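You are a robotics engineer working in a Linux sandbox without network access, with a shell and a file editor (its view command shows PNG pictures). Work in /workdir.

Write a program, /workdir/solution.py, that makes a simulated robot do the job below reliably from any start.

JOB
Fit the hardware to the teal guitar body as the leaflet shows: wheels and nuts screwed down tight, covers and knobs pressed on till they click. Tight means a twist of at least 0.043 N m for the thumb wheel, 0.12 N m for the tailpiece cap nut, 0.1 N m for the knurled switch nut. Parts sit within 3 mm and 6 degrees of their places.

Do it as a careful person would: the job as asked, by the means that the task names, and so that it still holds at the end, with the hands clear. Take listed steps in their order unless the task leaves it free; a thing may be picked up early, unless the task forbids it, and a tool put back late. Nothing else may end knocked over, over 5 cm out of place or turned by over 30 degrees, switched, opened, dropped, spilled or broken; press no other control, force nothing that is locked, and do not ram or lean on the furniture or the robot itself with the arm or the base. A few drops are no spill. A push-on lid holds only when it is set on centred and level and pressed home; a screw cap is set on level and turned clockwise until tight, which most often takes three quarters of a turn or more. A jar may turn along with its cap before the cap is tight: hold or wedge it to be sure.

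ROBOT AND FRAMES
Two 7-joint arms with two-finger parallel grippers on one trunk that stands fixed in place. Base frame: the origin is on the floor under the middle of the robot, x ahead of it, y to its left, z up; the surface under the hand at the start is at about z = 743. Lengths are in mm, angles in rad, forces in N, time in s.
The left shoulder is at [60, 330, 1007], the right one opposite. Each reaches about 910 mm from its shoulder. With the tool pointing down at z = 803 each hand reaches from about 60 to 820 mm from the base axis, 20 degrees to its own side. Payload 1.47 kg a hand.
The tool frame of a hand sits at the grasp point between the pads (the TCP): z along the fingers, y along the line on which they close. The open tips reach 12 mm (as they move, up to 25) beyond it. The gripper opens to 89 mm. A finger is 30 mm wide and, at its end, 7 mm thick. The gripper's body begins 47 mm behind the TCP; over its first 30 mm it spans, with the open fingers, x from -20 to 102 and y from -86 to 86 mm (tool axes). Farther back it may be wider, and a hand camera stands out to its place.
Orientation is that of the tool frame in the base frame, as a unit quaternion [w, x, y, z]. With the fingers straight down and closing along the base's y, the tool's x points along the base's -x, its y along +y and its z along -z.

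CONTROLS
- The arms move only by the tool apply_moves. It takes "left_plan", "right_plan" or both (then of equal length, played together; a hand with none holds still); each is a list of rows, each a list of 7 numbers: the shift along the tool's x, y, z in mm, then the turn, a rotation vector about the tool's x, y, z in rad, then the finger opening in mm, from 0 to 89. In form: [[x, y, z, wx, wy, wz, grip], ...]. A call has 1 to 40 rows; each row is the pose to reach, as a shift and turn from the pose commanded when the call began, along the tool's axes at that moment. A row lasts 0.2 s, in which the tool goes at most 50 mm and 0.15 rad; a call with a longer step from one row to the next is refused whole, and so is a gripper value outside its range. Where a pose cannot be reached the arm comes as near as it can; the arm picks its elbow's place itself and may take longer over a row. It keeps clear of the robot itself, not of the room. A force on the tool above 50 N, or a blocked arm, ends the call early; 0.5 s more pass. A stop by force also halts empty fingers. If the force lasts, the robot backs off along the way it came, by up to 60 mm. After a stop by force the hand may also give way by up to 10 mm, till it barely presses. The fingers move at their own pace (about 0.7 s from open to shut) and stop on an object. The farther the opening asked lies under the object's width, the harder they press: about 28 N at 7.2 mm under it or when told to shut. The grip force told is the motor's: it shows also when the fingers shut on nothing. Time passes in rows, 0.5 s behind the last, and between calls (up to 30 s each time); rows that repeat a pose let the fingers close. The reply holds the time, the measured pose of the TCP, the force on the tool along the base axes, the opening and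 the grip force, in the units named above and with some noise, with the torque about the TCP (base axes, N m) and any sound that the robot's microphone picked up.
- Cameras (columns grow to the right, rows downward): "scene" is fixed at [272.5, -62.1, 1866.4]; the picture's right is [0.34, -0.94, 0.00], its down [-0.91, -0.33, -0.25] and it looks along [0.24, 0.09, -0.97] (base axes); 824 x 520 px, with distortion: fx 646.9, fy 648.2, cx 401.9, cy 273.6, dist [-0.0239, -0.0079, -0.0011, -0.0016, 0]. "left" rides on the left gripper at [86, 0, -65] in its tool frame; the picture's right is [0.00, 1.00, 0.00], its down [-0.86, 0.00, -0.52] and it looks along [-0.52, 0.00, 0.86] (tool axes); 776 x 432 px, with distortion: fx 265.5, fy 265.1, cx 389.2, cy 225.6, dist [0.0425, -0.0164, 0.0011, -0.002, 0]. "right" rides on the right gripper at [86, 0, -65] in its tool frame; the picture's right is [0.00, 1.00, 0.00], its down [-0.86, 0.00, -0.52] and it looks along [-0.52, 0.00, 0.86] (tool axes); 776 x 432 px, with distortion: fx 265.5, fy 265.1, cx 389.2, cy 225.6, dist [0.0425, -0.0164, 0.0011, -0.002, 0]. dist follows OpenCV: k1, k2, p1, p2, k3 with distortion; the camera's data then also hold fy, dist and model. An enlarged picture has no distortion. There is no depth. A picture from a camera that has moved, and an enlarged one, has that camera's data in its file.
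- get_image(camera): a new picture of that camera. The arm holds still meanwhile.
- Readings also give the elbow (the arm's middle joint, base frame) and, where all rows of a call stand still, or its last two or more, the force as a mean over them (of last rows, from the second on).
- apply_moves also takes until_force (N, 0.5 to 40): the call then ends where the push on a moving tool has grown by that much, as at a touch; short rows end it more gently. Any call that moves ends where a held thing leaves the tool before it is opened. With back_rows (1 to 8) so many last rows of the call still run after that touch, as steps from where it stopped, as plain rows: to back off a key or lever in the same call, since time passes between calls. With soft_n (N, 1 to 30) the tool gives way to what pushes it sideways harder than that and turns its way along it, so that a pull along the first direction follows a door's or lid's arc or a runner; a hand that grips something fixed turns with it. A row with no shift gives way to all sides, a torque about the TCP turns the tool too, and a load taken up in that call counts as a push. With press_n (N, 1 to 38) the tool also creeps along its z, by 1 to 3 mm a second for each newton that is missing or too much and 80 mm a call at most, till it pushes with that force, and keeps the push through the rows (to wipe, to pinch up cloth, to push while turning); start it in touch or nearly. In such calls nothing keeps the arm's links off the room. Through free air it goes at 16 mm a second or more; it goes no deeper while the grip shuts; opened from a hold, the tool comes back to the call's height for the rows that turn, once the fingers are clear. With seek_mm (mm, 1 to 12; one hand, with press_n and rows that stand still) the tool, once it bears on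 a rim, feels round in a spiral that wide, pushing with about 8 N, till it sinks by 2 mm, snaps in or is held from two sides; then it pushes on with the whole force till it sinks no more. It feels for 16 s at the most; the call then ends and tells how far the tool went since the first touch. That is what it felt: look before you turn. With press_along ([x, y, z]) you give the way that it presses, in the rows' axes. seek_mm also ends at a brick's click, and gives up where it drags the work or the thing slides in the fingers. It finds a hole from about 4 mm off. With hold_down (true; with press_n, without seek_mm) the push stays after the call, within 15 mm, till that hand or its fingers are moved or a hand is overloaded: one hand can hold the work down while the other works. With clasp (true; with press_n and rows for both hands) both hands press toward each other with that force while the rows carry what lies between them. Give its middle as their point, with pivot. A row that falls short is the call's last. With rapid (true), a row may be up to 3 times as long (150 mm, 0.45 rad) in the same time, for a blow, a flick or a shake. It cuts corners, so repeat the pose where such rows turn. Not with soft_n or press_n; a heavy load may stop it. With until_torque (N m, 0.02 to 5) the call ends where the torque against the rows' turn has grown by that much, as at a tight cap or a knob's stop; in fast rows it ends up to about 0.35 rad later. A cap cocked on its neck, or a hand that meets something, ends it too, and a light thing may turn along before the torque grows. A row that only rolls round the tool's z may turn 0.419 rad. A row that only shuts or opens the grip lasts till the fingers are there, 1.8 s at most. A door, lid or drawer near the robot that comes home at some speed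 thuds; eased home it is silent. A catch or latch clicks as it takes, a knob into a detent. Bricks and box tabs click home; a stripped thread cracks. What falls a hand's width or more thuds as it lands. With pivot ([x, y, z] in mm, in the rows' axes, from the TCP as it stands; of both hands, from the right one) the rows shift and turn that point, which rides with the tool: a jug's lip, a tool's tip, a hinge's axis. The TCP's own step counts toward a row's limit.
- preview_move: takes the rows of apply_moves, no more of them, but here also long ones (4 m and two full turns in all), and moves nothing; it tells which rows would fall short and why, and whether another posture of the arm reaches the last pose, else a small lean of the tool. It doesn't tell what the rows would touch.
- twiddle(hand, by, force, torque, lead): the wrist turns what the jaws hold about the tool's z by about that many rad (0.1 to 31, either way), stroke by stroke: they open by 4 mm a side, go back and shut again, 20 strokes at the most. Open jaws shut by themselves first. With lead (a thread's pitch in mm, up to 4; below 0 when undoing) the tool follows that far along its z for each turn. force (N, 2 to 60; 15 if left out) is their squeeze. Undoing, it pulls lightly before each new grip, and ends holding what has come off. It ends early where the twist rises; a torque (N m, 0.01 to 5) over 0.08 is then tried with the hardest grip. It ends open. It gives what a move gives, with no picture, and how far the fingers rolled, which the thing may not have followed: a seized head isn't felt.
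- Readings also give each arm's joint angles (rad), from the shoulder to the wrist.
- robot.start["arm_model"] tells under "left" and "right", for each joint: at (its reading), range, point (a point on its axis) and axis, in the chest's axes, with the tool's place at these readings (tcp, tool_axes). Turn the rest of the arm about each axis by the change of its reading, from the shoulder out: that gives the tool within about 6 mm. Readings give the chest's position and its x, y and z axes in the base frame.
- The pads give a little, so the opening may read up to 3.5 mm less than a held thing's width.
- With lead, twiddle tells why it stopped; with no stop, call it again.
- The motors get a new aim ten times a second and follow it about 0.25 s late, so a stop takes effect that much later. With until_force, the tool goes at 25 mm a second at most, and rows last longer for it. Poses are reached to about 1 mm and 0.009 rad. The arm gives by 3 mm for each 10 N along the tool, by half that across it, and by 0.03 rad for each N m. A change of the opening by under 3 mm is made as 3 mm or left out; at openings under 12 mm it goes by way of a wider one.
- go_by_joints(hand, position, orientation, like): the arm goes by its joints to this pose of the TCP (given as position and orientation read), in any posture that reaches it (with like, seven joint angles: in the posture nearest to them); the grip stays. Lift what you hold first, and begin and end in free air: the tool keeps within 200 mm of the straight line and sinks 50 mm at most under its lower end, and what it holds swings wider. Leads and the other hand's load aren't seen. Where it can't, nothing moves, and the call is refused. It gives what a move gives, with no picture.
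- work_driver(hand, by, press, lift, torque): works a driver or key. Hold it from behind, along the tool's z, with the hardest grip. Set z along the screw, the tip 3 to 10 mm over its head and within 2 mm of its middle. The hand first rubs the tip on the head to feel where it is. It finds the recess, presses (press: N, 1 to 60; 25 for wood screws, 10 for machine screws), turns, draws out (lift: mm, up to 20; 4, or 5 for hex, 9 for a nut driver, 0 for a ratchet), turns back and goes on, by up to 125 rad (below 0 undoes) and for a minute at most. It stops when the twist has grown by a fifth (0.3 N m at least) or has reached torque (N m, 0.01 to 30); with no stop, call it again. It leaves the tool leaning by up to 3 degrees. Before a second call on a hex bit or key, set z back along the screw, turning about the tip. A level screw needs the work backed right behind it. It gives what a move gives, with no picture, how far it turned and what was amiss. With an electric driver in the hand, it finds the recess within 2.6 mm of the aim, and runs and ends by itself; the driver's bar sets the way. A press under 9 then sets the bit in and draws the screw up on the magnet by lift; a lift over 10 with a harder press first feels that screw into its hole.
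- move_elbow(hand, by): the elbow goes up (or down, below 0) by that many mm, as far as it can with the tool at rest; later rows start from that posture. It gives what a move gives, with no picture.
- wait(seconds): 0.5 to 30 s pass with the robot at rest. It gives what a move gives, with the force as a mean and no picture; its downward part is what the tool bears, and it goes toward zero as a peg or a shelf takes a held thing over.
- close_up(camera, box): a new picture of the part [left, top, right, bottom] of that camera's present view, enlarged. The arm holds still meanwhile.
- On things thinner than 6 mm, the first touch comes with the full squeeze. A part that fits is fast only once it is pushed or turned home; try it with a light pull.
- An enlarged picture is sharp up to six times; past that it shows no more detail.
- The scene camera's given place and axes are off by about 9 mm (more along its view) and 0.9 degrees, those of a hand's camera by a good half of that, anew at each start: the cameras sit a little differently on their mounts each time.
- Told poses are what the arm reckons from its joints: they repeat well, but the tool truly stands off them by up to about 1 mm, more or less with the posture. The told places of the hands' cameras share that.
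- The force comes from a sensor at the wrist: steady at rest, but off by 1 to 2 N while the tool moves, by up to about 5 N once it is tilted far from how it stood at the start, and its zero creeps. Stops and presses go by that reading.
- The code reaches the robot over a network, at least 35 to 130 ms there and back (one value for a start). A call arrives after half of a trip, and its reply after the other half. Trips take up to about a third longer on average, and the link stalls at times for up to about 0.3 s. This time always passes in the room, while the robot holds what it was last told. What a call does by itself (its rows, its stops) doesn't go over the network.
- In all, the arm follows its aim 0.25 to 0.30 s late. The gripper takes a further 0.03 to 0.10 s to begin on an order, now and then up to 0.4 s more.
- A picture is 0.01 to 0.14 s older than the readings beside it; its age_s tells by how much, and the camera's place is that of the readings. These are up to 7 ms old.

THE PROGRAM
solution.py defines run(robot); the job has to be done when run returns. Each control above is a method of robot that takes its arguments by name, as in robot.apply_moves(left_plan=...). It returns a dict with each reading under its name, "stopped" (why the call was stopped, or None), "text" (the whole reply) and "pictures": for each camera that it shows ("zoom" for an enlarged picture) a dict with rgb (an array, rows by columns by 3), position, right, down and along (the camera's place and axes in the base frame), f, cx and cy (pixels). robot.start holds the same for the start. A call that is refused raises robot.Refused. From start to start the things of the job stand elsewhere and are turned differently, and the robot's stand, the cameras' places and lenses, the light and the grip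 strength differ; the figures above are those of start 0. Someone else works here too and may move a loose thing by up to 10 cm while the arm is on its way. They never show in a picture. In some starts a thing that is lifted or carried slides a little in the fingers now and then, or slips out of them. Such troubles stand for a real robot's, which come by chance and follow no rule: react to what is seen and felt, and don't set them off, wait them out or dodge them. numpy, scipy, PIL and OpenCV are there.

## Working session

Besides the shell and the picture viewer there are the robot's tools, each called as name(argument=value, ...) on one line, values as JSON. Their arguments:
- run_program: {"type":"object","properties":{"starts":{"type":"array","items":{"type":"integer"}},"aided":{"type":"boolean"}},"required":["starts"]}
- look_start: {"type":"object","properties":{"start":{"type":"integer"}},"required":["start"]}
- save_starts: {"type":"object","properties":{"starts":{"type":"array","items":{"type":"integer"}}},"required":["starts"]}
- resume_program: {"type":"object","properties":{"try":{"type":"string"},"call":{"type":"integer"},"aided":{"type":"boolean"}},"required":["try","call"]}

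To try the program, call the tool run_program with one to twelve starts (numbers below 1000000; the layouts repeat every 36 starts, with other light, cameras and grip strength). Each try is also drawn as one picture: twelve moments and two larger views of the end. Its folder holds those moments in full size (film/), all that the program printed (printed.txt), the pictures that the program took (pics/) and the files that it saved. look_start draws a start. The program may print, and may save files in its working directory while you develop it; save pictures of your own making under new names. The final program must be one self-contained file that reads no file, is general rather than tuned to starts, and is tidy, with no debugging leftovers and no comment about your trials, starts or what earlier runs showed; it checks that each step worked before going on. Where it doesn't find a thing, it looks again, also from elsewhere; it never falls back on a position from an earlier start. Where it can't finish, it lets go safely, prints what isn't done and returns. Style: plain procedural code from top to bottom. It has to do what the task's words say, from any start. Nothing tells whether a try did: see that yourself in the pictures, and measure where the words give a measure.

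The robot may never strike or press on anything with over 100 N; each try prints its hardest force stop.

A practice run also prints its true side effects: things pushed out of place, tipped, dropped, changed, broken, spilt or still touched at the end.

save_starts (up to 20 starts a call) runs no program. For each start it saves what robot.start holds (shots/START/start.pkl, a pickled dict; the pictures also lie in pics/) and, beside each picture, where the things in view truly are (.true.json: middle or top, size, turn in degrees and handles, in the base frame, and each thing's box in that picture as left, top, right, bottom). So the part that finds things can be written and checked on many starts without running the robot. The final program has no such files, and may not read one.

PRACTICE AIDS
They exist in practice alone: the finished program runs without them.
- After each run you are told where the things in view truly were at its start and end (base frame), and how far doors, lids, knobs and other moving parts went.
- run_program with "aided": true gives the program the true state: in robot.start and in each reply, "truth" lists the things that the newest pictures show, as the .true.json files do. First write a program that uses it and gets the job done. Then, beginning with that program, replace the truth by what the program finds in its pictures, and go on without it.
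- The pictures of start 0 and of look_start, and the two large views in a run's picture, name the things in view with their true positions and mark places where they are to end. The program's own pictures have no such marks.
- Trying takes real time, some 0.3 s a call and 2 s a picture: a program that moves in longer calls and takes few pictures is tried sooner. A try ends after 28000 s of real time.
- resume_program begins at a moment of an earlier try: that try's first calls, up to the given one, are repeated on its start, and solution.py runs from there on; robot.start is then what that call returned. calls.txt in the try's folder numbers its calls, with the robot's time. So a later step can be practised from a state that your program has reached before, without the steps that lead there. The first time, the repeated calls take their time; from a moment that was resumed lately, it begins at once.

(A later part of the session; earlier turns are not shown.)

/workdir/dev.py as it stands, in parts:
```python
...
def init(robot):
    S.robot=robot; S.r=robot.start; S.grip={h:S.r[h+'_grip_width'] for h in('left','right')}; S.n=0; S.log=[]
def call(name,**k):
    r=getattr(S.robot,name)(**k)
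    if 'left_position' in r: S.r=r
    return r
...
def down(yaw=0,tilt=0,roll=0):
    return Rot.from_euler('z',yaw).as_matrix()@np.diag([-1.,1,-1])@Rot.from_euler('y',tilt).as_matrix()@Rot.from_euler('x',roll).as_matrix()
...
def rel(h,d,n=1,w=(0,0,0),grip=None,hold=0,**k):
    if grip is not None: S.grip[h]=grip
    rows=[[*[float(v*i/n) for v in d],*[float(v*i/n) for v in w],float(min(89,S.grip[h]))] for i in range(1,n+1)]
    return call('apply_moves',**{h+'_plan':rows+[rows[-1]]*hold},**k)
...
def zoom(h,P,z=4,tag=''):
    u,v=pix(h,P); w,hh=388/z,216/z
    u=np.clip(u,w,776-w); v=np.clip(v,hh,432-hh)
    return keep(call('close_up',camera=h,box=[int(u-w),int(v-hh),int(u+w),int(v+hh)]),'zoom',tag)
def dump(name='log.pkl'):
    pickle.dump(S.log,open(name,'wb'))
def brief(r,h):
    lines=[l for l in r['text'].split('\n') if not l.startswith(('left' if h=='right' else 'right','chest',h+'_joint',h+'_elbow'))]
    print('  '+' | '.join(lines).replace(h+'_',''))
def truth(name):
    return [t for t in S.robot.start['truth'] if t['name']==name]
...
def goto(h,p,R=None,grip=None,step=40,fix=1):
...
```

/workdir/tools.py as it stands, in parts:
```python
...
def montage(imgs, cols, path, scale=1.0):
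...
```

```bash
cd /workdir && ls && cat dev.py && cat geo.py && cat tools.py
```

```text
cal0.py
cal1.py
cal2.py
cal3.py
dev.py
e1.py
e2.py
e3.py
e4.py
e5.py
e6.py
geo.py
pics
runs
shots
solution.py
start0
tmp
tools.py
import numpy as np, pickle, cv2, time
from scipy.spatial.transform import Rotation as Rot
class S: pass
def init(robot):
    S.robot=robot; S.r=robot.start; S.grip={h:S.r[h+'_grip_width'] for h in('left','right')}; S.n=0; S.log=[]
def call(name,**k):
    r=getattr(S.robot,name)(**k)
    if 'left_position' in r: S.r=r
    return r
def pose(h):
    w,x,y,z=S.r[h+'_orientation']
    return np.array(S.r[h+'_position'],float), Rot.from_quat([x,y,z,w]).as_matrix()
def down(yaw=0,tilt=0,roll=0):
    return Rot.from_euler('z',yaw).as_matrix()@np.diag([-1.,1,-1])@Rot.from_euler('y',tilt).as_matrix()@Rot.from_euler('x',roll).as_matrix()
def rows_to(h,p,R=None,grip=None,step=40,turn=0.14,hold=0):
    p0,R0=pose(h)
    if R is None: R=R0
    if grip is not None: S.grip[h]=grip
    d=R0.T@(np.array(p,float)-p0); w=Rot.from_matrix(R0.T@R).as_rotvec()
    n=int(max(1,np.ceil(np.linalg.norm(d)/step),np.ceil(np.linalg.norm(w)/turn)))
    rows=[[*map(float,d*i/n),*map(float,w*i/n),float(min(89,S.grip[h]))] for i in range(1,n+1)]
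    return rows+[rows[-1]]*hold
def move(h,p,R=None,grip=None,step=40,turn=0.14,hold=0,**k):
    r=call('apply_moves',**{h+'_plan':rows_to(h,p,R,grip,step,turn,hold)},**k)
    if r['stopped']: print('STOP',r['stopped'])
    return r
def rel(h,d,n=1,w=(0,0,0),grip=None,hold=0,**k):
    if grip is not None: S.grip[h]=grip
    rows=[[*[float(v*i/n) for v in d],*[float(v*i/n) for v in w],float(min(89,S.grip[h]))] for i in range(1,n+1)]
    return call('apply_moves',**{h+'_plan':rows+[rows[-1]]*hold},**k)
CAMP=np.array([86.,0,-65]); a=np.arctan2(0.52,0.8542)
CAMR=np.array([[0,1,0],[-np.cos(a),0,-np.sin(a)],[-np.sin(a),0,np.cos(a)]]).T
def pix(h,P):
    p,R=pose(h); q=CAMR.T@(R.T@(np.array(P,float)-p)-CAMP)
    return np.array([389.2+265.5*q[0]/q[2],225.6+265.1*q[1]/q[2]])
def keep(r,key,tag):
    pic=dict(r['pictures'][key]); pic['tag']=tag; pic['r']={k:v for k,v in S.r.items() if k not in('pictures','text','arm_model')}
    S.log.append(pic); return pic
def snap(h,tag=''):
    return keep(call('get_image',camera=h),h,tag)
def zoom(h,P,z=4,tag=''):
    u,v=pix(h,P); w,hh=388/z,216/z
    u=np.clip(u,w,776-w); v=np.clip(v,hh,432-hh)
    return keep(call('close_up',camera=h,box=[int(u-w),int(v-hh),int(u+w),int(v+hh)]),'zoom',tag)
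def dump(name='log.pkl'):
    pickle.dump(S.log,open(name,'wb'))
def brief(r,h):
    lines=[l for l in r['text'].split('\n') if not l.startswith(('left' if h=='right' else 'right','chest',h+'_joint',h+'_elbow'))]
    print('  '+' | '.join(lines).replace(h+'_',''))
def truth(name):
    return [t for t in S.robot.start['truth'] if t['name']==name]
def lookat(h,P,dist=130,yaw=0,tilt=0,off=0.0):
    R=down(yaw,tilt); d=CAMR@np.array([0,np.sin(off),np.cos(off)])
    return move(h,np.array(P,float)-R@(CAMP+dist*d),R)
SH={'left':np.array([60.,330,1007]),'right':np.array([60.,-330,1007])}
def wrap(a): return (a+np.pi)%(2*np.pi)-np.pi
def heading(R): return np.arctan2(-R[0,1],R[1,1])
def radial(h,p): return np.arctan2(p[1]-SH[h][1],p[0]-SH[h][0])
def Rz(a): return Rot.from_euler('z',a).as_matrix()
def goto(h,p,R=None,grip=None,step=40,fix=1):
    p=np.array(p,float); p0,R0=pose(h)
    if R is None: R=R0
    if grip is not None: S.grip[h]=grip
    j7=S.r[h+'_joint angles'][6]*(-1 if h=='left' else 1)
    dy=wrap(heading(R)-heading(R0))
    e=j7+wrap(radial(h,p)-radial(h,p0))-dy
    if abs(e)>np.pi+0.05: dy+=2*np.pi*np.sign(e)
    w=Rot.from_matrix(R0.T@Rz(-dy)@R).as_rotvec()
    n=int(max(1,np.ceil(np.linalg.norm(p-p0)/step),np.ceil((abs(dy)+np.linalg.norm(w))/0.14)))
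    path=[(p0+(p-p0)*s,Rz(dy*s)@R0@Rot.from_rotvec(w*s).as_matrix()) for s in np.arange(1,n+1)/n]
    for i in range(0,n,20):
        q,Q=pose(h)
        rows=[[*map(float,Q.T@(a-q)),*map(float,Rot.from_matrix(Q.T@A).as_rotvec()),float(min(89,S.grip[h]))] for a,A in path[i:i+20]]
        r=call('apply_moves',**{h+'_plan':rows})
        if r['stopped']: print('STOP',r['stopped']); return r
    for i in range(fix): r=move(h,p,R)
    q,Q=pose(h)
    if np.linalg.norm(q-p)>1.5: print('SHORT',h,p,q); brief(r,h)
    return r
import numpy as np, cv2
from types import SimpleNamespace as Bag
from scipy.optimize import least_squares
from scipy.spatial.transform import Rotation
UP=np.array([0,0,1.])
def unit(v): return v/np.maximum(np.linalg.norm(v,axis=-1,keepdims=True),1e-12)
def frame(p=(0,0,0),w=(0,0,0)):
    T=np.eye(4); T[:3,:3]=Rotation.from_rotvec(w).as_matrix(); T[:3,3]=p; return T
def apply(T,P): return np.asarray(P)@T[:3,:3].T+T[:3,3]
inv=np.linalg.inv
def disc(n=32,phase=0):
    a=phase+np.arange(n)*2*np.pi/n
    return np.c_[np.cos(a),np.sin(a)]
def oblong(length,width,corner=0.0):
    out=[]
    for k,(sx,sy) in enumerate([(1,1),(-1,1),(-1,-1),(1,-1)]):
        for a in (k+np.linspace(0,1,5 if corner else 1))*np.pi/2:
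            out.append([sx*(length/2-corner)+corner*np.cos(a),sy*(width/2-corner)+corner*np.sin(a)])
    return np.array(out)
def strip(a,b,n1,n2,sharp,n=None):
    n=n or max(1,int(np.linalg.norm(b-a)/1.5))
    return [[*(a+(b-a)*(i+.5)/n),*unit(b-a),*n1,*n2,sharp] for i in range(n)]
def loft(outline,levels,at=(0,0),rims=None,N=None):
    rings=[np.c_[outline*s+at,np.full(len(outline),z)] for s,z in levels]
    n=len(outline); edges=[]; solids=[]; faces=[np.tile(-UP,(n,1))]
    for lo,hi in zip(rings,rings[1:]):
        side=unit(np.cross(np.roll(lo,-1,0)-lo,hi-lo)); faces.append(side)
        solids.append(np.r_[np.c_[side,(side*lo).sum(1)],[[0,0,1,hi[0,2]],[0,0,-1,-lo[0,2]]]])
        for i in range(n): edges+=strip(lo[i],hi[i],side[i-1],side[i],n<=6,N and 4)
    faces.append(np.tile(UP,(n,1)))
    for k,ring in enumerate(rings):
        if rims is None or k in rims:
            for i in range(n): edges+=strip(ring[i],ring[(i+1)%n],faces[k][i],faces[k+1][i],1,N and (1 if n>24 else N if n>4 else 4*N))
    return edges,solids
def mark(outline,z,at=(0,0),N=None):
    ring=np.c_[outline+at,np.full(len(outline),z)]
    return [e for a,b in zip(ring,np.roll(ring,-1,0)) for e in strip(a,b,UP,UP,1,N)],[]
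def model(*pieces):
    E=np.array([e for p in pieces for e in p[0]],float)
    return Bag(point=E[:,:3],along=E[:,3:6],n1=E[:,6:9],n2=E[:,9:12],sharp=E[:,12]>0,solids=[s for p in pieces for s in p[1]])
def hidden(P,eye,solids,skin=0.05):
    out=np.zeros(len(P),bool)
    for s in solids:
        gap=s[:,3]-skin-P@s[:,:3].T; rate=(eye-P)@s[:,:3].T
        t=gap/np.where(abs(rate)<1e-9,1e-9,rate)
        out|=np.where(rate<0,t,0).max(1)<np.where(rate>=0,t,1).min(1).clip(max=1)
    return out
def visible(m,eye):
    v=eye-m.point; a,b=(v*m.n1).sum(1)>0,(v*m.n2).sum(1)>0
    idx=np.flatnonzero(np.where(m.sharp,a|b,a^b))
    return idx[~hidden(m.point[idx],eye,m.solids)]
def view_of(pic):
    rgb=pic['rgb']; f=pic['f']
    if 'dist' in pic:
        K=np.array([[f,0,pic['cx']],[0,pic['fy'],pic['cy']],[0,0,1]]); K2=K.copy(); K2[1,1]=f
        rgb=cv2.undistort(rgb,K,np.array(pic['dist']),None,K2)
    T=np.eye(4); T[:3,:3]=Rotation.from_matrix(np.c_[pic['right'],pic['down'],pic['along']]).as_matrix(); T[:3,3]=pic['position']
    return Bag(rgb=rgb,img=cv2.GaussianBlur(np.sqrt(rgb.astype(np.float32)+8),(0,0),1.0),told=T,T=T,f=f,c=np.array([pic['cx'],pic['cy']]))
def project(v,P,T=None):
    q=apply(inv(v.T if T is None else T),P)
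    return q[:,:2]/q[:,2:]*v.f+v.c
def edges_near(v,uv,normal,reach):
    steps=np.arange(-reach-1,reach+1.01,.5); prof=0
    tang=normal[:,::-1]*[1,-1]
    for side in (-2,0,2):
        g=(uv[:,None]+side*tang[:,None]+steps[None,:,None]*normal[:,None]).astype(np.float32)
        prof=prof+cv2.remap(v.img,g[...,0],g[...,1],cv2.INTER_LINEAR,borderMode=cv2.BORDER_REPLICATE)/3
    grad=np.linalg.norm(prof[:,2:]-prof[:,:-2],axis=2); s=steps[1:-1]
    mid=grad[:,1:-1]; peak=(mid>=grad[:,:-2])&(mid>grad[:,2:])
    k=np.argmax(peak*np.sqrt(mid)*np.exp(-.7*(s[1:-1]/reach)**2),1)+1; i=np.arange(len(uv))
    a,b,c=grad[i,k-1],grad[i,k],grad[i,k+1]
    return s[k]+.25*(a-c)/np.minimum(a-2*b+c,-1e-6), b*peak[i,k-1]
def matches(v,m,T,reach,mask=None):
    idx=visible(m,apply(inv(T),v.T[:3,3]))
    P=apply(T,m.point[idx]); uv=project(v,P); h,w=v.img.shape[:2]
    ok=(uv>6).all(1)&(uv<[w-6,h-6]).all(1)&(apply(inv(v.T),P)[:,2]>10)
    if mask is not None: ok&=~mask(P)
    idx,uv=idx[ok],uv[ok]
    if not len(idx): return None
    t=unit(project(v,apply(T,m.point[idx]+.1*m.along[idx]))-uv); n=t[:,::-1]*[1,-1]
    d,g=edges_near(v,uv,n,reach)
    return Bag(idx=idx,uv=uv+d[:,None]*n,n=n,d=d,w=np.clip((g-.08)/.3,0,1),g=g)
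def draw(v,m,T,img=None,col=(0,255,0)):
    img=v.rgb[:,:,::-1].copy() if img is None else img
    idx=visible(m,apply(inv(T),v.T[:3,3]))
    for u in project(v,apply(T,m.point[idx])):
        if np.abs(u).max()<5000: cv2.circle(img,(int(u[0]*8),int(u[1]*8)),8,col,-1,cv2.LINE_AA,3)
    return img
import numpy as np, cv2, pickle, json, glob, os
def montage(imgs, cols, path, scale=1.0):
    h=max(i.shape[0] for i in imgs); w=max(i.shape[1] for i in imgs)
    rows=(len(imgs)+cols-1)//cols
    M=np.zeros((rows*h,cols*w,3),np.uint8)
    for k,i in enumerate(imgs):
        M[(k//cols)*h:(k//cols)*h+i.shape[0],(k%cols)*w:(k%cols)*w+i.shape[1]]=i
    if scale!=1: M=cv2.resize(M,None,fx=scale,fy=scale,interpolation=cv2.INTER_AREA)
    cv2.imwrite(path,M)
```

View /workdir/start0/pics/000_scene.png

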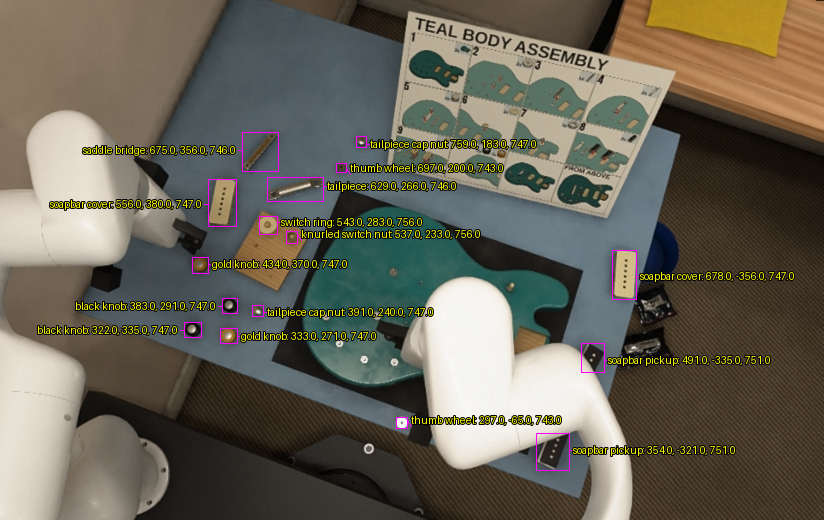

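```bash
cd /workdir && cat e6.py && cat cal3.py && python3 -c "
from tools import *
L=pickle.load(open('runs/009_start0/log.pkl','rb'))
for i,p in enumerate(L): print(i,p['tag'],round(p['f']),end=' | ')
ims=[p['rgb'][:,:,::-1] for p in L]
idx=[i for i,p in enumerate(L) if p['tag']!='tip']
montage([ims[i] for i in idx[:24]],4,'tmp/m1.png',0.6)
montage([ims[i] for i in idx[24:]],4,'tmp/m2.png',0.6)
"
```

```text
def tipz(g): return 12+np.sqrt(55**2-(35.465-(88.8-g)/2)**2)-42.04
def settle(h): call('wait',seconds=.5)
def run(robot):
    init(robot)
    goto('left',[350,400,1000],down(-0.8))
    for h in ('right','left'):
        goto(h,[560,70,880],down(-3.14)); goto(h,[560,70,840],fix=0); 
        for g in (89,60,35,19):
            rel(h,[0,0,0],5,grip=g); settle(h)
            p,Q=pose(h)
            for s in (-1,1): zoom(h,p+Q@[5,s*(g/2+3),tipz(g)-5],5,'tip')
            if g in (19,60):
                rel(h,[0,0,22],2); r=rel(h,[0,0,12],24,until_force=2); r=rel(h,[0,0,1],2,hold=2); print(h,g,r[h+'_position'],r[h+'_orientation'],r[h+'_wrist_force'],r[h+'_grip_width']); goto(h,[560,70,840],fix=0)
        goto(h,[560,70,880],fix=0,grip=89)
        if h=='right':
            for yaw in (-3.14,-1.57,0):
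                goto(h,[560,-165,860],down(yaw),fix=0); settle(h); zoom(h,[573,-164,800],5,'switch'); zoom(h,[500,-160,786],2,'cav1')
            goto(h,[560,-165,900],fix=0)
            P=np.array(truth('soapbar pickup')[1]['centre'])
            for yaw in (-0.5,-1.57,-3.3):
                goto(h,P+[0,0,65],down(yaw),fix=0); settle(h); zoom(h,P,2.2,'soapbar pickup')
            goto(h,[350,-400,1000],down(-0.8))
    goto('left',[500,200,900],down(-1.57))
    for name in ['thumb wheel','tailpiece cap nut','saddle bridge','tailpiece','switch ring','knurled switch nut','soapbar cover','gold knob','black knob']:
        t=max(truth(name),key=lambda t:t['centre'][1] if name!='tailpiece cap nut' else -t['centre'][0])
        P=np.array(t['centre'])
        for k,yaw in enumerate((-0.7,-2.2,-3.9)):
            goto('left',P+[0,0,45 if k<2 else 65],down(yaw),fix=0); settle('left')
            zoom('left',P,6 if t['size'][1]<30 else 4 if t['size'][1]<50 else 2.2,name)
            if name=='switch ring': zoom('left',[500,260,748],1.8,'board')
    dump()
from cal2 import *
D.update(pickle.load(open('tmp/cal4.pkl','rb')))
D.update(swx=84.8,swy=-94.8,bh=8,bh2=10,br=6,br2=4.3,tr=3.3,th=30,tr2=1.5,th2=32,tz=25)
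sw=[i for i in idx if L[i]['tag'] in('switch',)]
for r in (25,20,15,10,10): step(['swx','swy','bh','th'],r,sw)
for r in (8,6,4,4): step('swx swy bh th br br2 bh2 tr tz'.split(),r,sw)
print({k:round(float(D[k]),2) for k in 'swx swy bh th br br2 bh2 tr tz'.split()})
show([49,52,53],'tmp/a.png')
pickle.dump(D,open('tmp/cal5.pkl','wb'))
L=pickle.load(open('runs/008_start0/log.pkl','rb'))
g=lambda p:(255*(p['rgb'][:,:,::-1]/255.)**.55).astype(np.uint8)
montage([g(L[i])[::-1,::-1] for i in (1,5,7,11)]+[g(L[i]) for i in (12,13,16,19)],2,'tmp/b.png')
0 tip 1335 | 1 tip 1337 | 2 tip 1350 | 3 tip 1341 | 4 tip 1333 | 5 tip 1336 | 6 tip 1338 | 7 tip 1334 | 8 switch 1325 | 9 cav1 540 | 10 switch 1334 | 11 cav1 540 | 12 switch 1334 | 13 cav1 540 | 14 soapbar pickup 590 | 15 soapbar pickup 592 | 16 soapbar pickup 593 | 17 tip 1335 | 18 tip 1337 | 19 tip 1350 | 20 tip 1341 | 21 tip 1333 | 22 tip 1336 | 23 tip 1338 | 24 tip 1334 | 25 thumb wheel 1601 | 26 thumb wheel 1601 | 27 thumb wheel 1601 | 28 tailpiece cap nut 1602 | 29 tailpiece cap nut 1589 | 30 tailpiece cap nut 1602 | 31 saddle bridge 593 | 32 saddle bridge 594 | 33 saddle bridge 593 | 34 tailpiece 593 | 35 tailpiece 594 | 36 tailpiece 593 | 37 switch ring 1068 | 38 board 488 | 39 switch ring 1067 | 40 board 488 | 41 switch ring 1067 | 42 board 486 | 43 knurled switch nut 1602 | 44 knurled switch nut 1601 | 45 knurled switch nut 1601 | 46 soapbar cover 591 | 47 soapbar cover 591 | 48 soapbar cover 593 | 49 gold knob 1588 | 50 gold knob 1602 | 51 gold knob 1602 | 52 black knob 1589 | 53 black knob 1602 | 54 black knob 1602 | 
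```

View /workdir/tmp/m1.png

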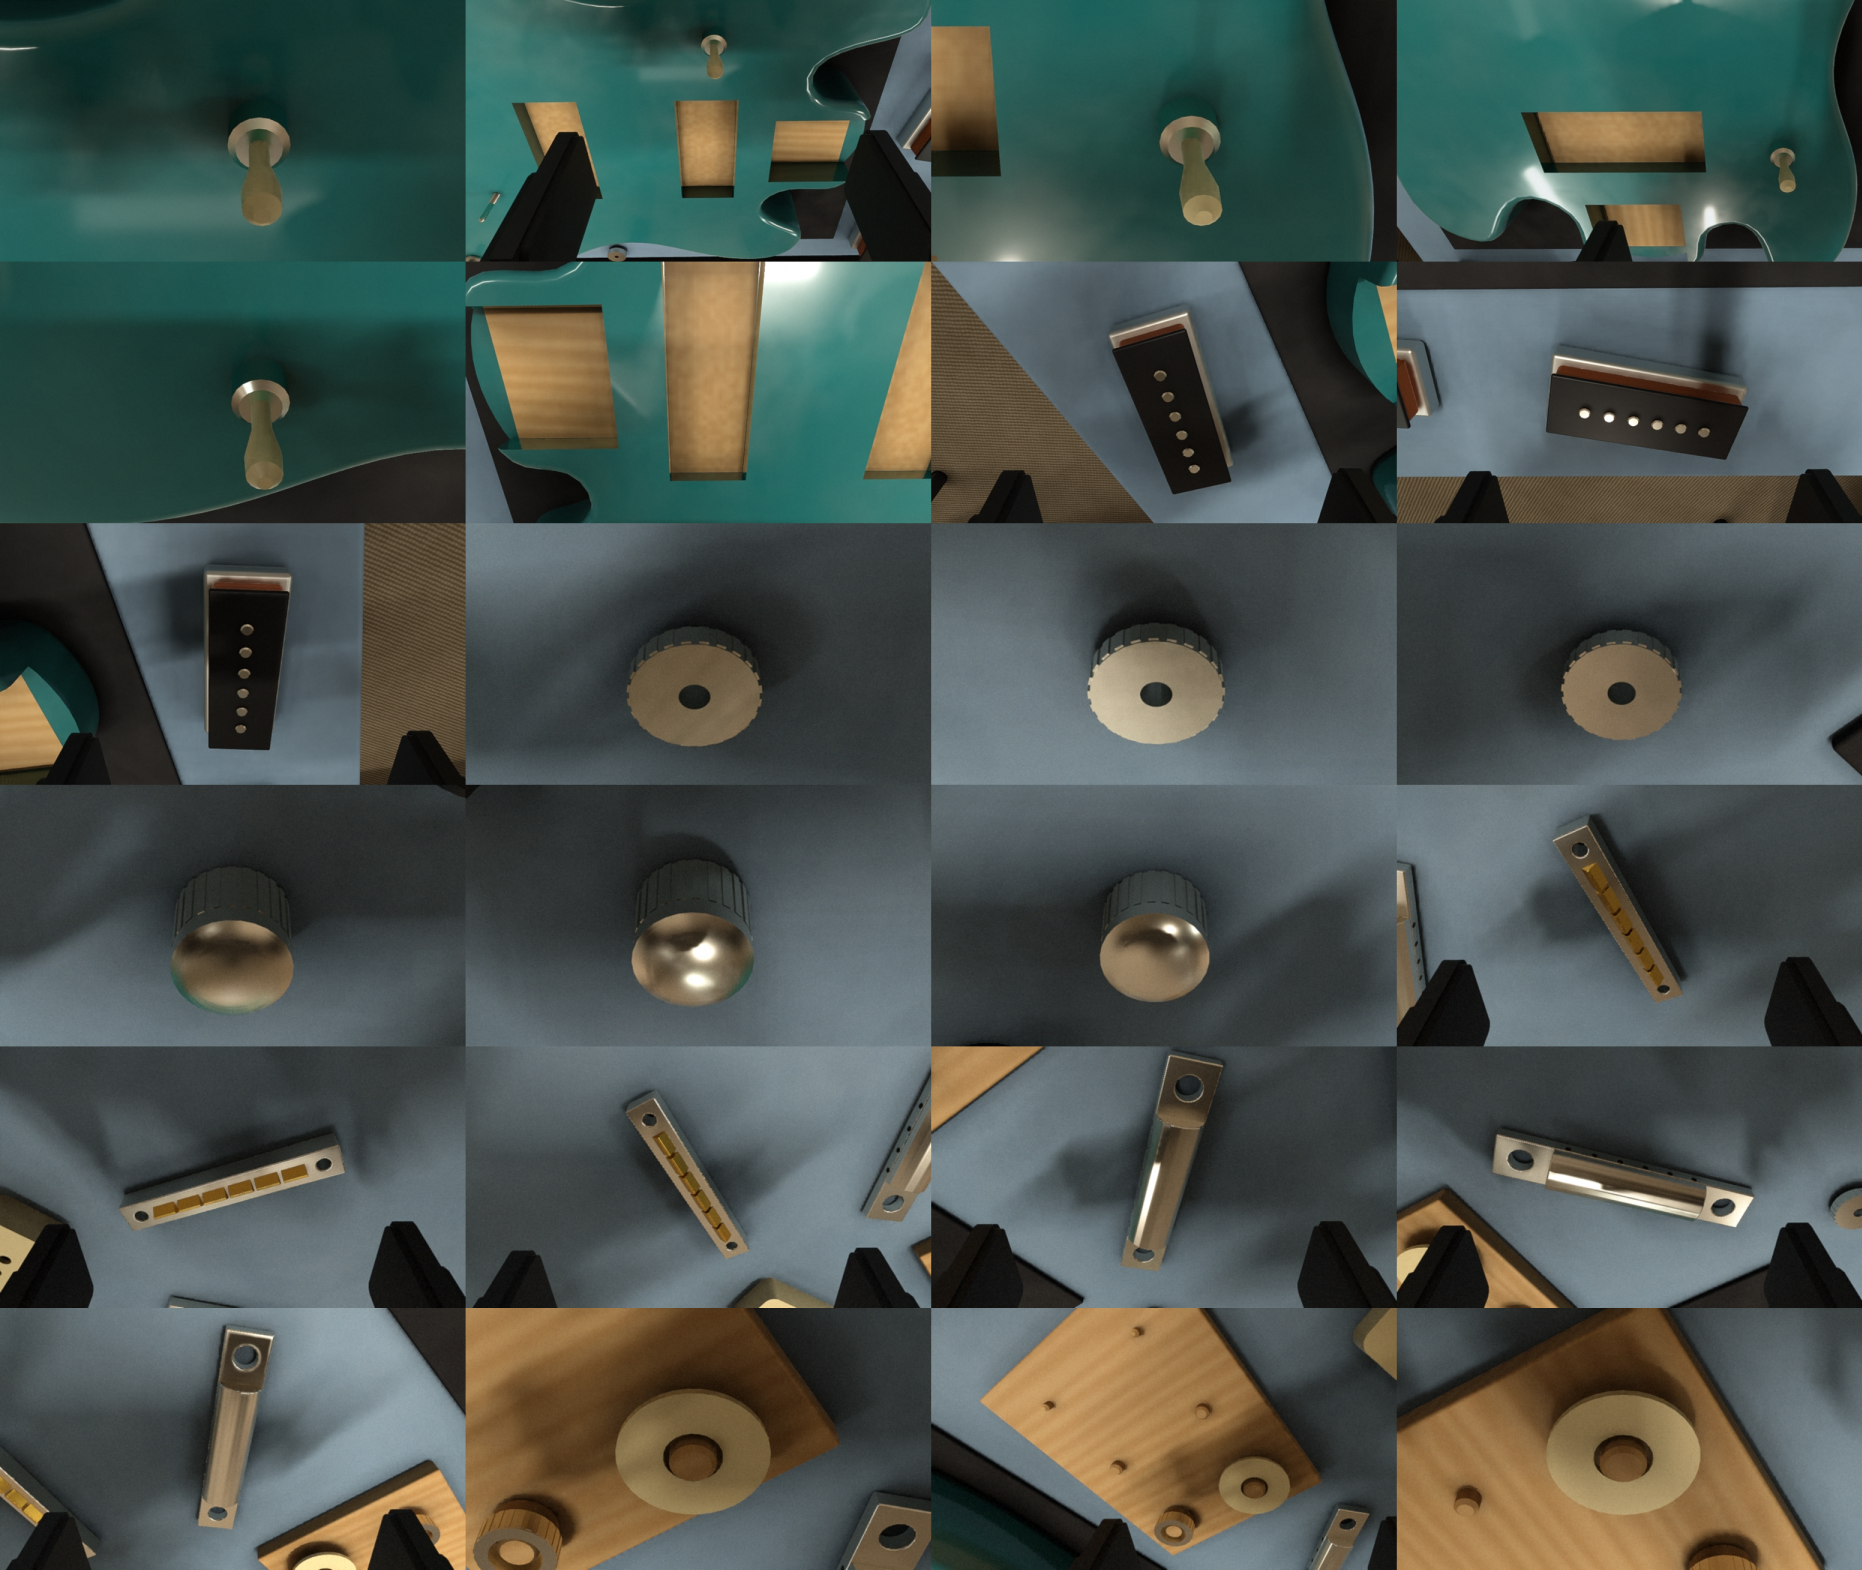

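View /workdir/tmp/m2.png

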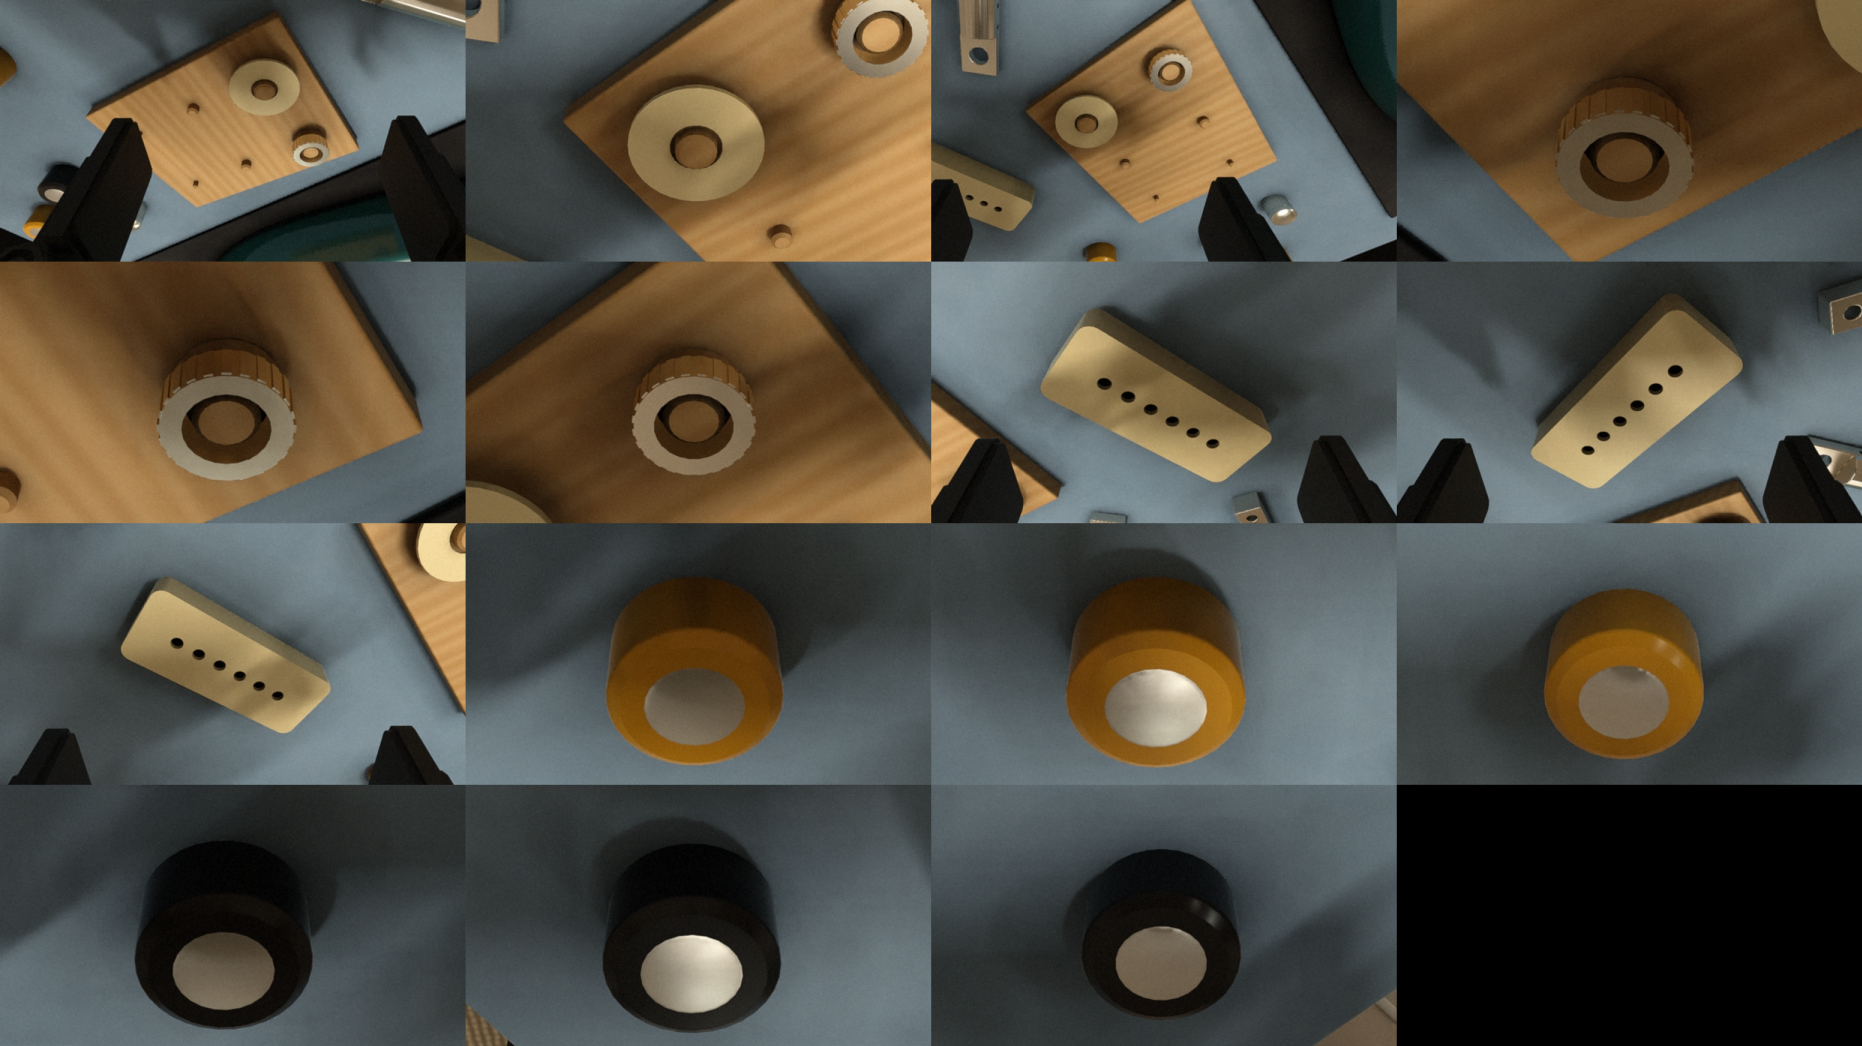

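```bash
cd /workdir && cat > e7.py <<'EOF'
def tipz(g): return 12+np.sqrt(55**2-(35.465-(88.8-g)/2)**2)-42.04
def settle(h): return call('wait',seconds=.5)
B=np.array([491.2,-70,786.])
def tr(name):
    r=call('get_image',camera='scene')
    print('   T',[(t['centre'],t.get('yaw')) for t in r['truth'] if t['name']==name])
def run(robot):
    init(robot)
    goto('left',[350,400,1000],down(-0.8))
    h='right'
    P=np.array(min(truth('thumb wheel'),key=lambda t:t['centre'][0])['centre'],float); print(P)
    R=down(-1.57)
    goto(h,P+[0,0,100],R,grip=32); settle(h); zoom(h,P,5,'pre')
    goto(h,[P[0],P[1],740+1.5+tipz(19)],R,step=15); settle(h); zoom(h,P,5,'at')
    r=rel(h,[0,0,0],1,grip=12); brief(r,h); zoom(h,P,5,'shut')
    goto(h,P+[0,0,120],R,step=15,fix=0)
    Q=B+[-37,53,19]
    R=down(-1.57)
    goto(h,Q+[0,0,tipz(19)+6],R); settle(h); zoom(h,Q,5,'hover')
    r=rel(h,[0,0,25],25,until_force=3); brief(r,h); zoom(h,Q,5,'touch')
    r=call('wait',seconds=.5); brief(r,h)
    r=call('twiddle',hand=h,by=12.0,force=15,torque=0.06,lead=0.7); brief(r,h); zoom(h,Q,5,'tw')
    print([t for t in call('get_image',camera=h)['truth'] if 'wheel' in t['name']])
    dump()
EOF
cat dev.py e7.py > solution.py
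```

```text
(no output)
```

run_program(starts=[0], aided=true)

```text
start 0: the program ran to its end; ended at 63 s after 23 calls; force stops 0; side effects: none; picture: runs/010_start0/film.png
truly, at the start (base frame, mm): saddle bridge middle [675.0, 356.0, 746.0], turned -106.0 degrees; tailpiece middle [629.0, 266.0, 746.0], turned -143.0 degrees; switch ring middle [543.0, 283.0, 756.0], turned -97.0 degrees; soapbar pickup middle [354.0, -321.0, 751.0], turned -94.0 degrees; soapbar pickup middle [491.0, -335.0, 751.0], turned -102.0 degrees; knurled switch nut middle [537.0, 233.0, 756.0], turned -97.0 degrees; soapbar cover middle [556.0, 380.0, 747.0], turned -77.0 degrees; thumb wheel middle [697.0, 200.0, 743.0], turned 56.0 degrees; tailpiece cap nut middle [391.0, 240.0, 747.0], turned 170.0 degrees; soapbar cover middle [678.0, -356.0, 747.0], turned -79.0 degrees; thumb wheel middle [297.0, -65.0, 743.0], turned -63.0 degrees; tailpiece cap nut middle [759.0, 183.0, 747.0], turned 177.0 degrees; gold knob middle [434.0, 370.0, 747.0], turned 65.0 degrees; black knob middle [383.0, 291.0, 747.0], turned -74.0 degrees; gold knob middle [333.0, 271.0, 747.0], turned -149.0 degrees; black knob middle [322.0, 335.0, 747.0], turned 23.0 degrees
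truly, at the end (base frame, mm): saddle bridge middle [675.0, 356.0, 746.0], turned -106.0 degrees; tailpiece middle [629.0, 266.0, 746.0], turned -143.0 degrees; switch ring middle [543.0, 283.0, 756.0], turned -97.0 degrees; soapbar pickup middle [354.0, -321.0, 751.0], turned -94.0 degrees; soapbar pickup middle [491.0, -335.0, 751.0], turned -102.0 degrees; knurled switch nut middle [537.0, 233.0, 756.0], turned -97.0 degrees; soapbar cover middle [556.0, 380.0, 747.0], turned -77.0 degrees; thumb wheel middle [697.0, 200.0, 743.0], turned 56.0 degrees; tailpiece cap nut middle [391.0, 240.0, 747.0], turned 170.0 degrees; soapbar cover middle [678.0, -356.0, 747.0], turned -79.0 degrees; thumb wheel middle [453.0, -17.0, 791.0], turned -36.0 degrees; tailpiece cap nut middle [759.0, 183.0, 747.0], turned 177.0 degrees; gold knob middle [434.0, 370.0, 747.0], turned 65.0 degrees; black knob middle [383.0, 291.0, 747.0], turned -74.0 degrees; gold knob middle [333.0, 271.0, 747.0], turned -149.0 degrees; black knob middle [322.0, 335.0, 747.0], turned 23.0 degrees
[297. -65. 743.]
  time: 12.9 | position: [298.1, -65.1, 766.5] | orientation: [0.003, 0.706, 0.708, 0.001] | wrist_force: [-0.2, -0.4, 0.0] | mean force: [-0.3, -0.25, 0.1] | wrist_torque: [0.05, -0.04, 0.0] | grip_width: 17.8 | finger_force: 16.4 | right joints allow a turn about the tool's z of: [3.665, -2.269]
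  time: 23.7 | position: [453.9, -16.6, 815.4] | orientation: [0.002, 0.706, 0.708, 0.002] | wrist_force: [-1.5, 0.7, -0.4] | wrist_torque: [0.01, 0.01, 0.01] | grip_width: 17.8 | finger_force: 16.4 | right joints allow a turn about the tool's z of: [4.538, -2.793] | stopped in row 23 (right hand): the force on the tool changed by as much as was asked; the commanded pose now lies on the row's line, as far along as the tool got
  time: 24.8 | position: [454.1, -16.8, 816.2] | orientation: [0.002, 0.706, 0.708, 0.002] | wrist_force: [-0.5, 0.1, -0.3] | mean force: [-0.51, 0.19, -0.28] | wrist_torque: [0.0, -0.02, 0.0] | grip_width: 17.8 | finger_force: 16.4
  time: 63.2 | position: [453.6, -17.2, 815.2] | orientation: [0.001, 0.873, -0.487, -0.003] | wrist_force: [0.1, 0.0, 0.0] | mean force: [-0.08, -0.07, -0.03] | wrist_torque: [0.0, 0.02, 0.0] | grip_width: 26.6 | finger_force: 0.0 | fingers rolled: 12.008 | strokes: 5
[{'name': 'thumb wheel', 'centre': [697.0, 200.0, 743.0], 'size': [19.0, 19.0, 7.0], 'yaw': 56.0, 'tilt': 0, 'foot_top_z': [740.0, 747.0]}, {'name': 'thumb wheel', 'centre': [453.0, -17.0, 791.0], 'size': [19.0, 19.0, 7.0], 'yaw': -36.0, 'tilt': 0, 'foot_top_z': [787.0, 794.0]}]
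```

```bash
cd /workdir && cat > sh.py <<'EOF'
import sys
from tools import *
L=pickle.load(open(sys.argv[1]+'/log.pkl','rb'))
cols=int(sys.argv[2]) if len(sys.argv)>2 else 3
sc=float(sys.argv[3]) if len(sys.argv)>3 else .7
a,b=(int(sys.argv[4]),int(sys.argv[5])) if len(sys.argv)>5 else (0,len(L))
ims=[]
for i,p in list(enumerate(L))[a:b]:
    im=(255*(p['rgb'][:,:,::-1]/255.)**.75).astype(np.uint8).copy(); cv2.putText(im,f"{i} {p['tag']}",(5,25),0,.8,(0,255,255),2); ims.append(im)
montage(ims,cols,'tmp/a.png',sc)
EOF
python3 sh.py runs/010_start0
```

```text
(no output)
```

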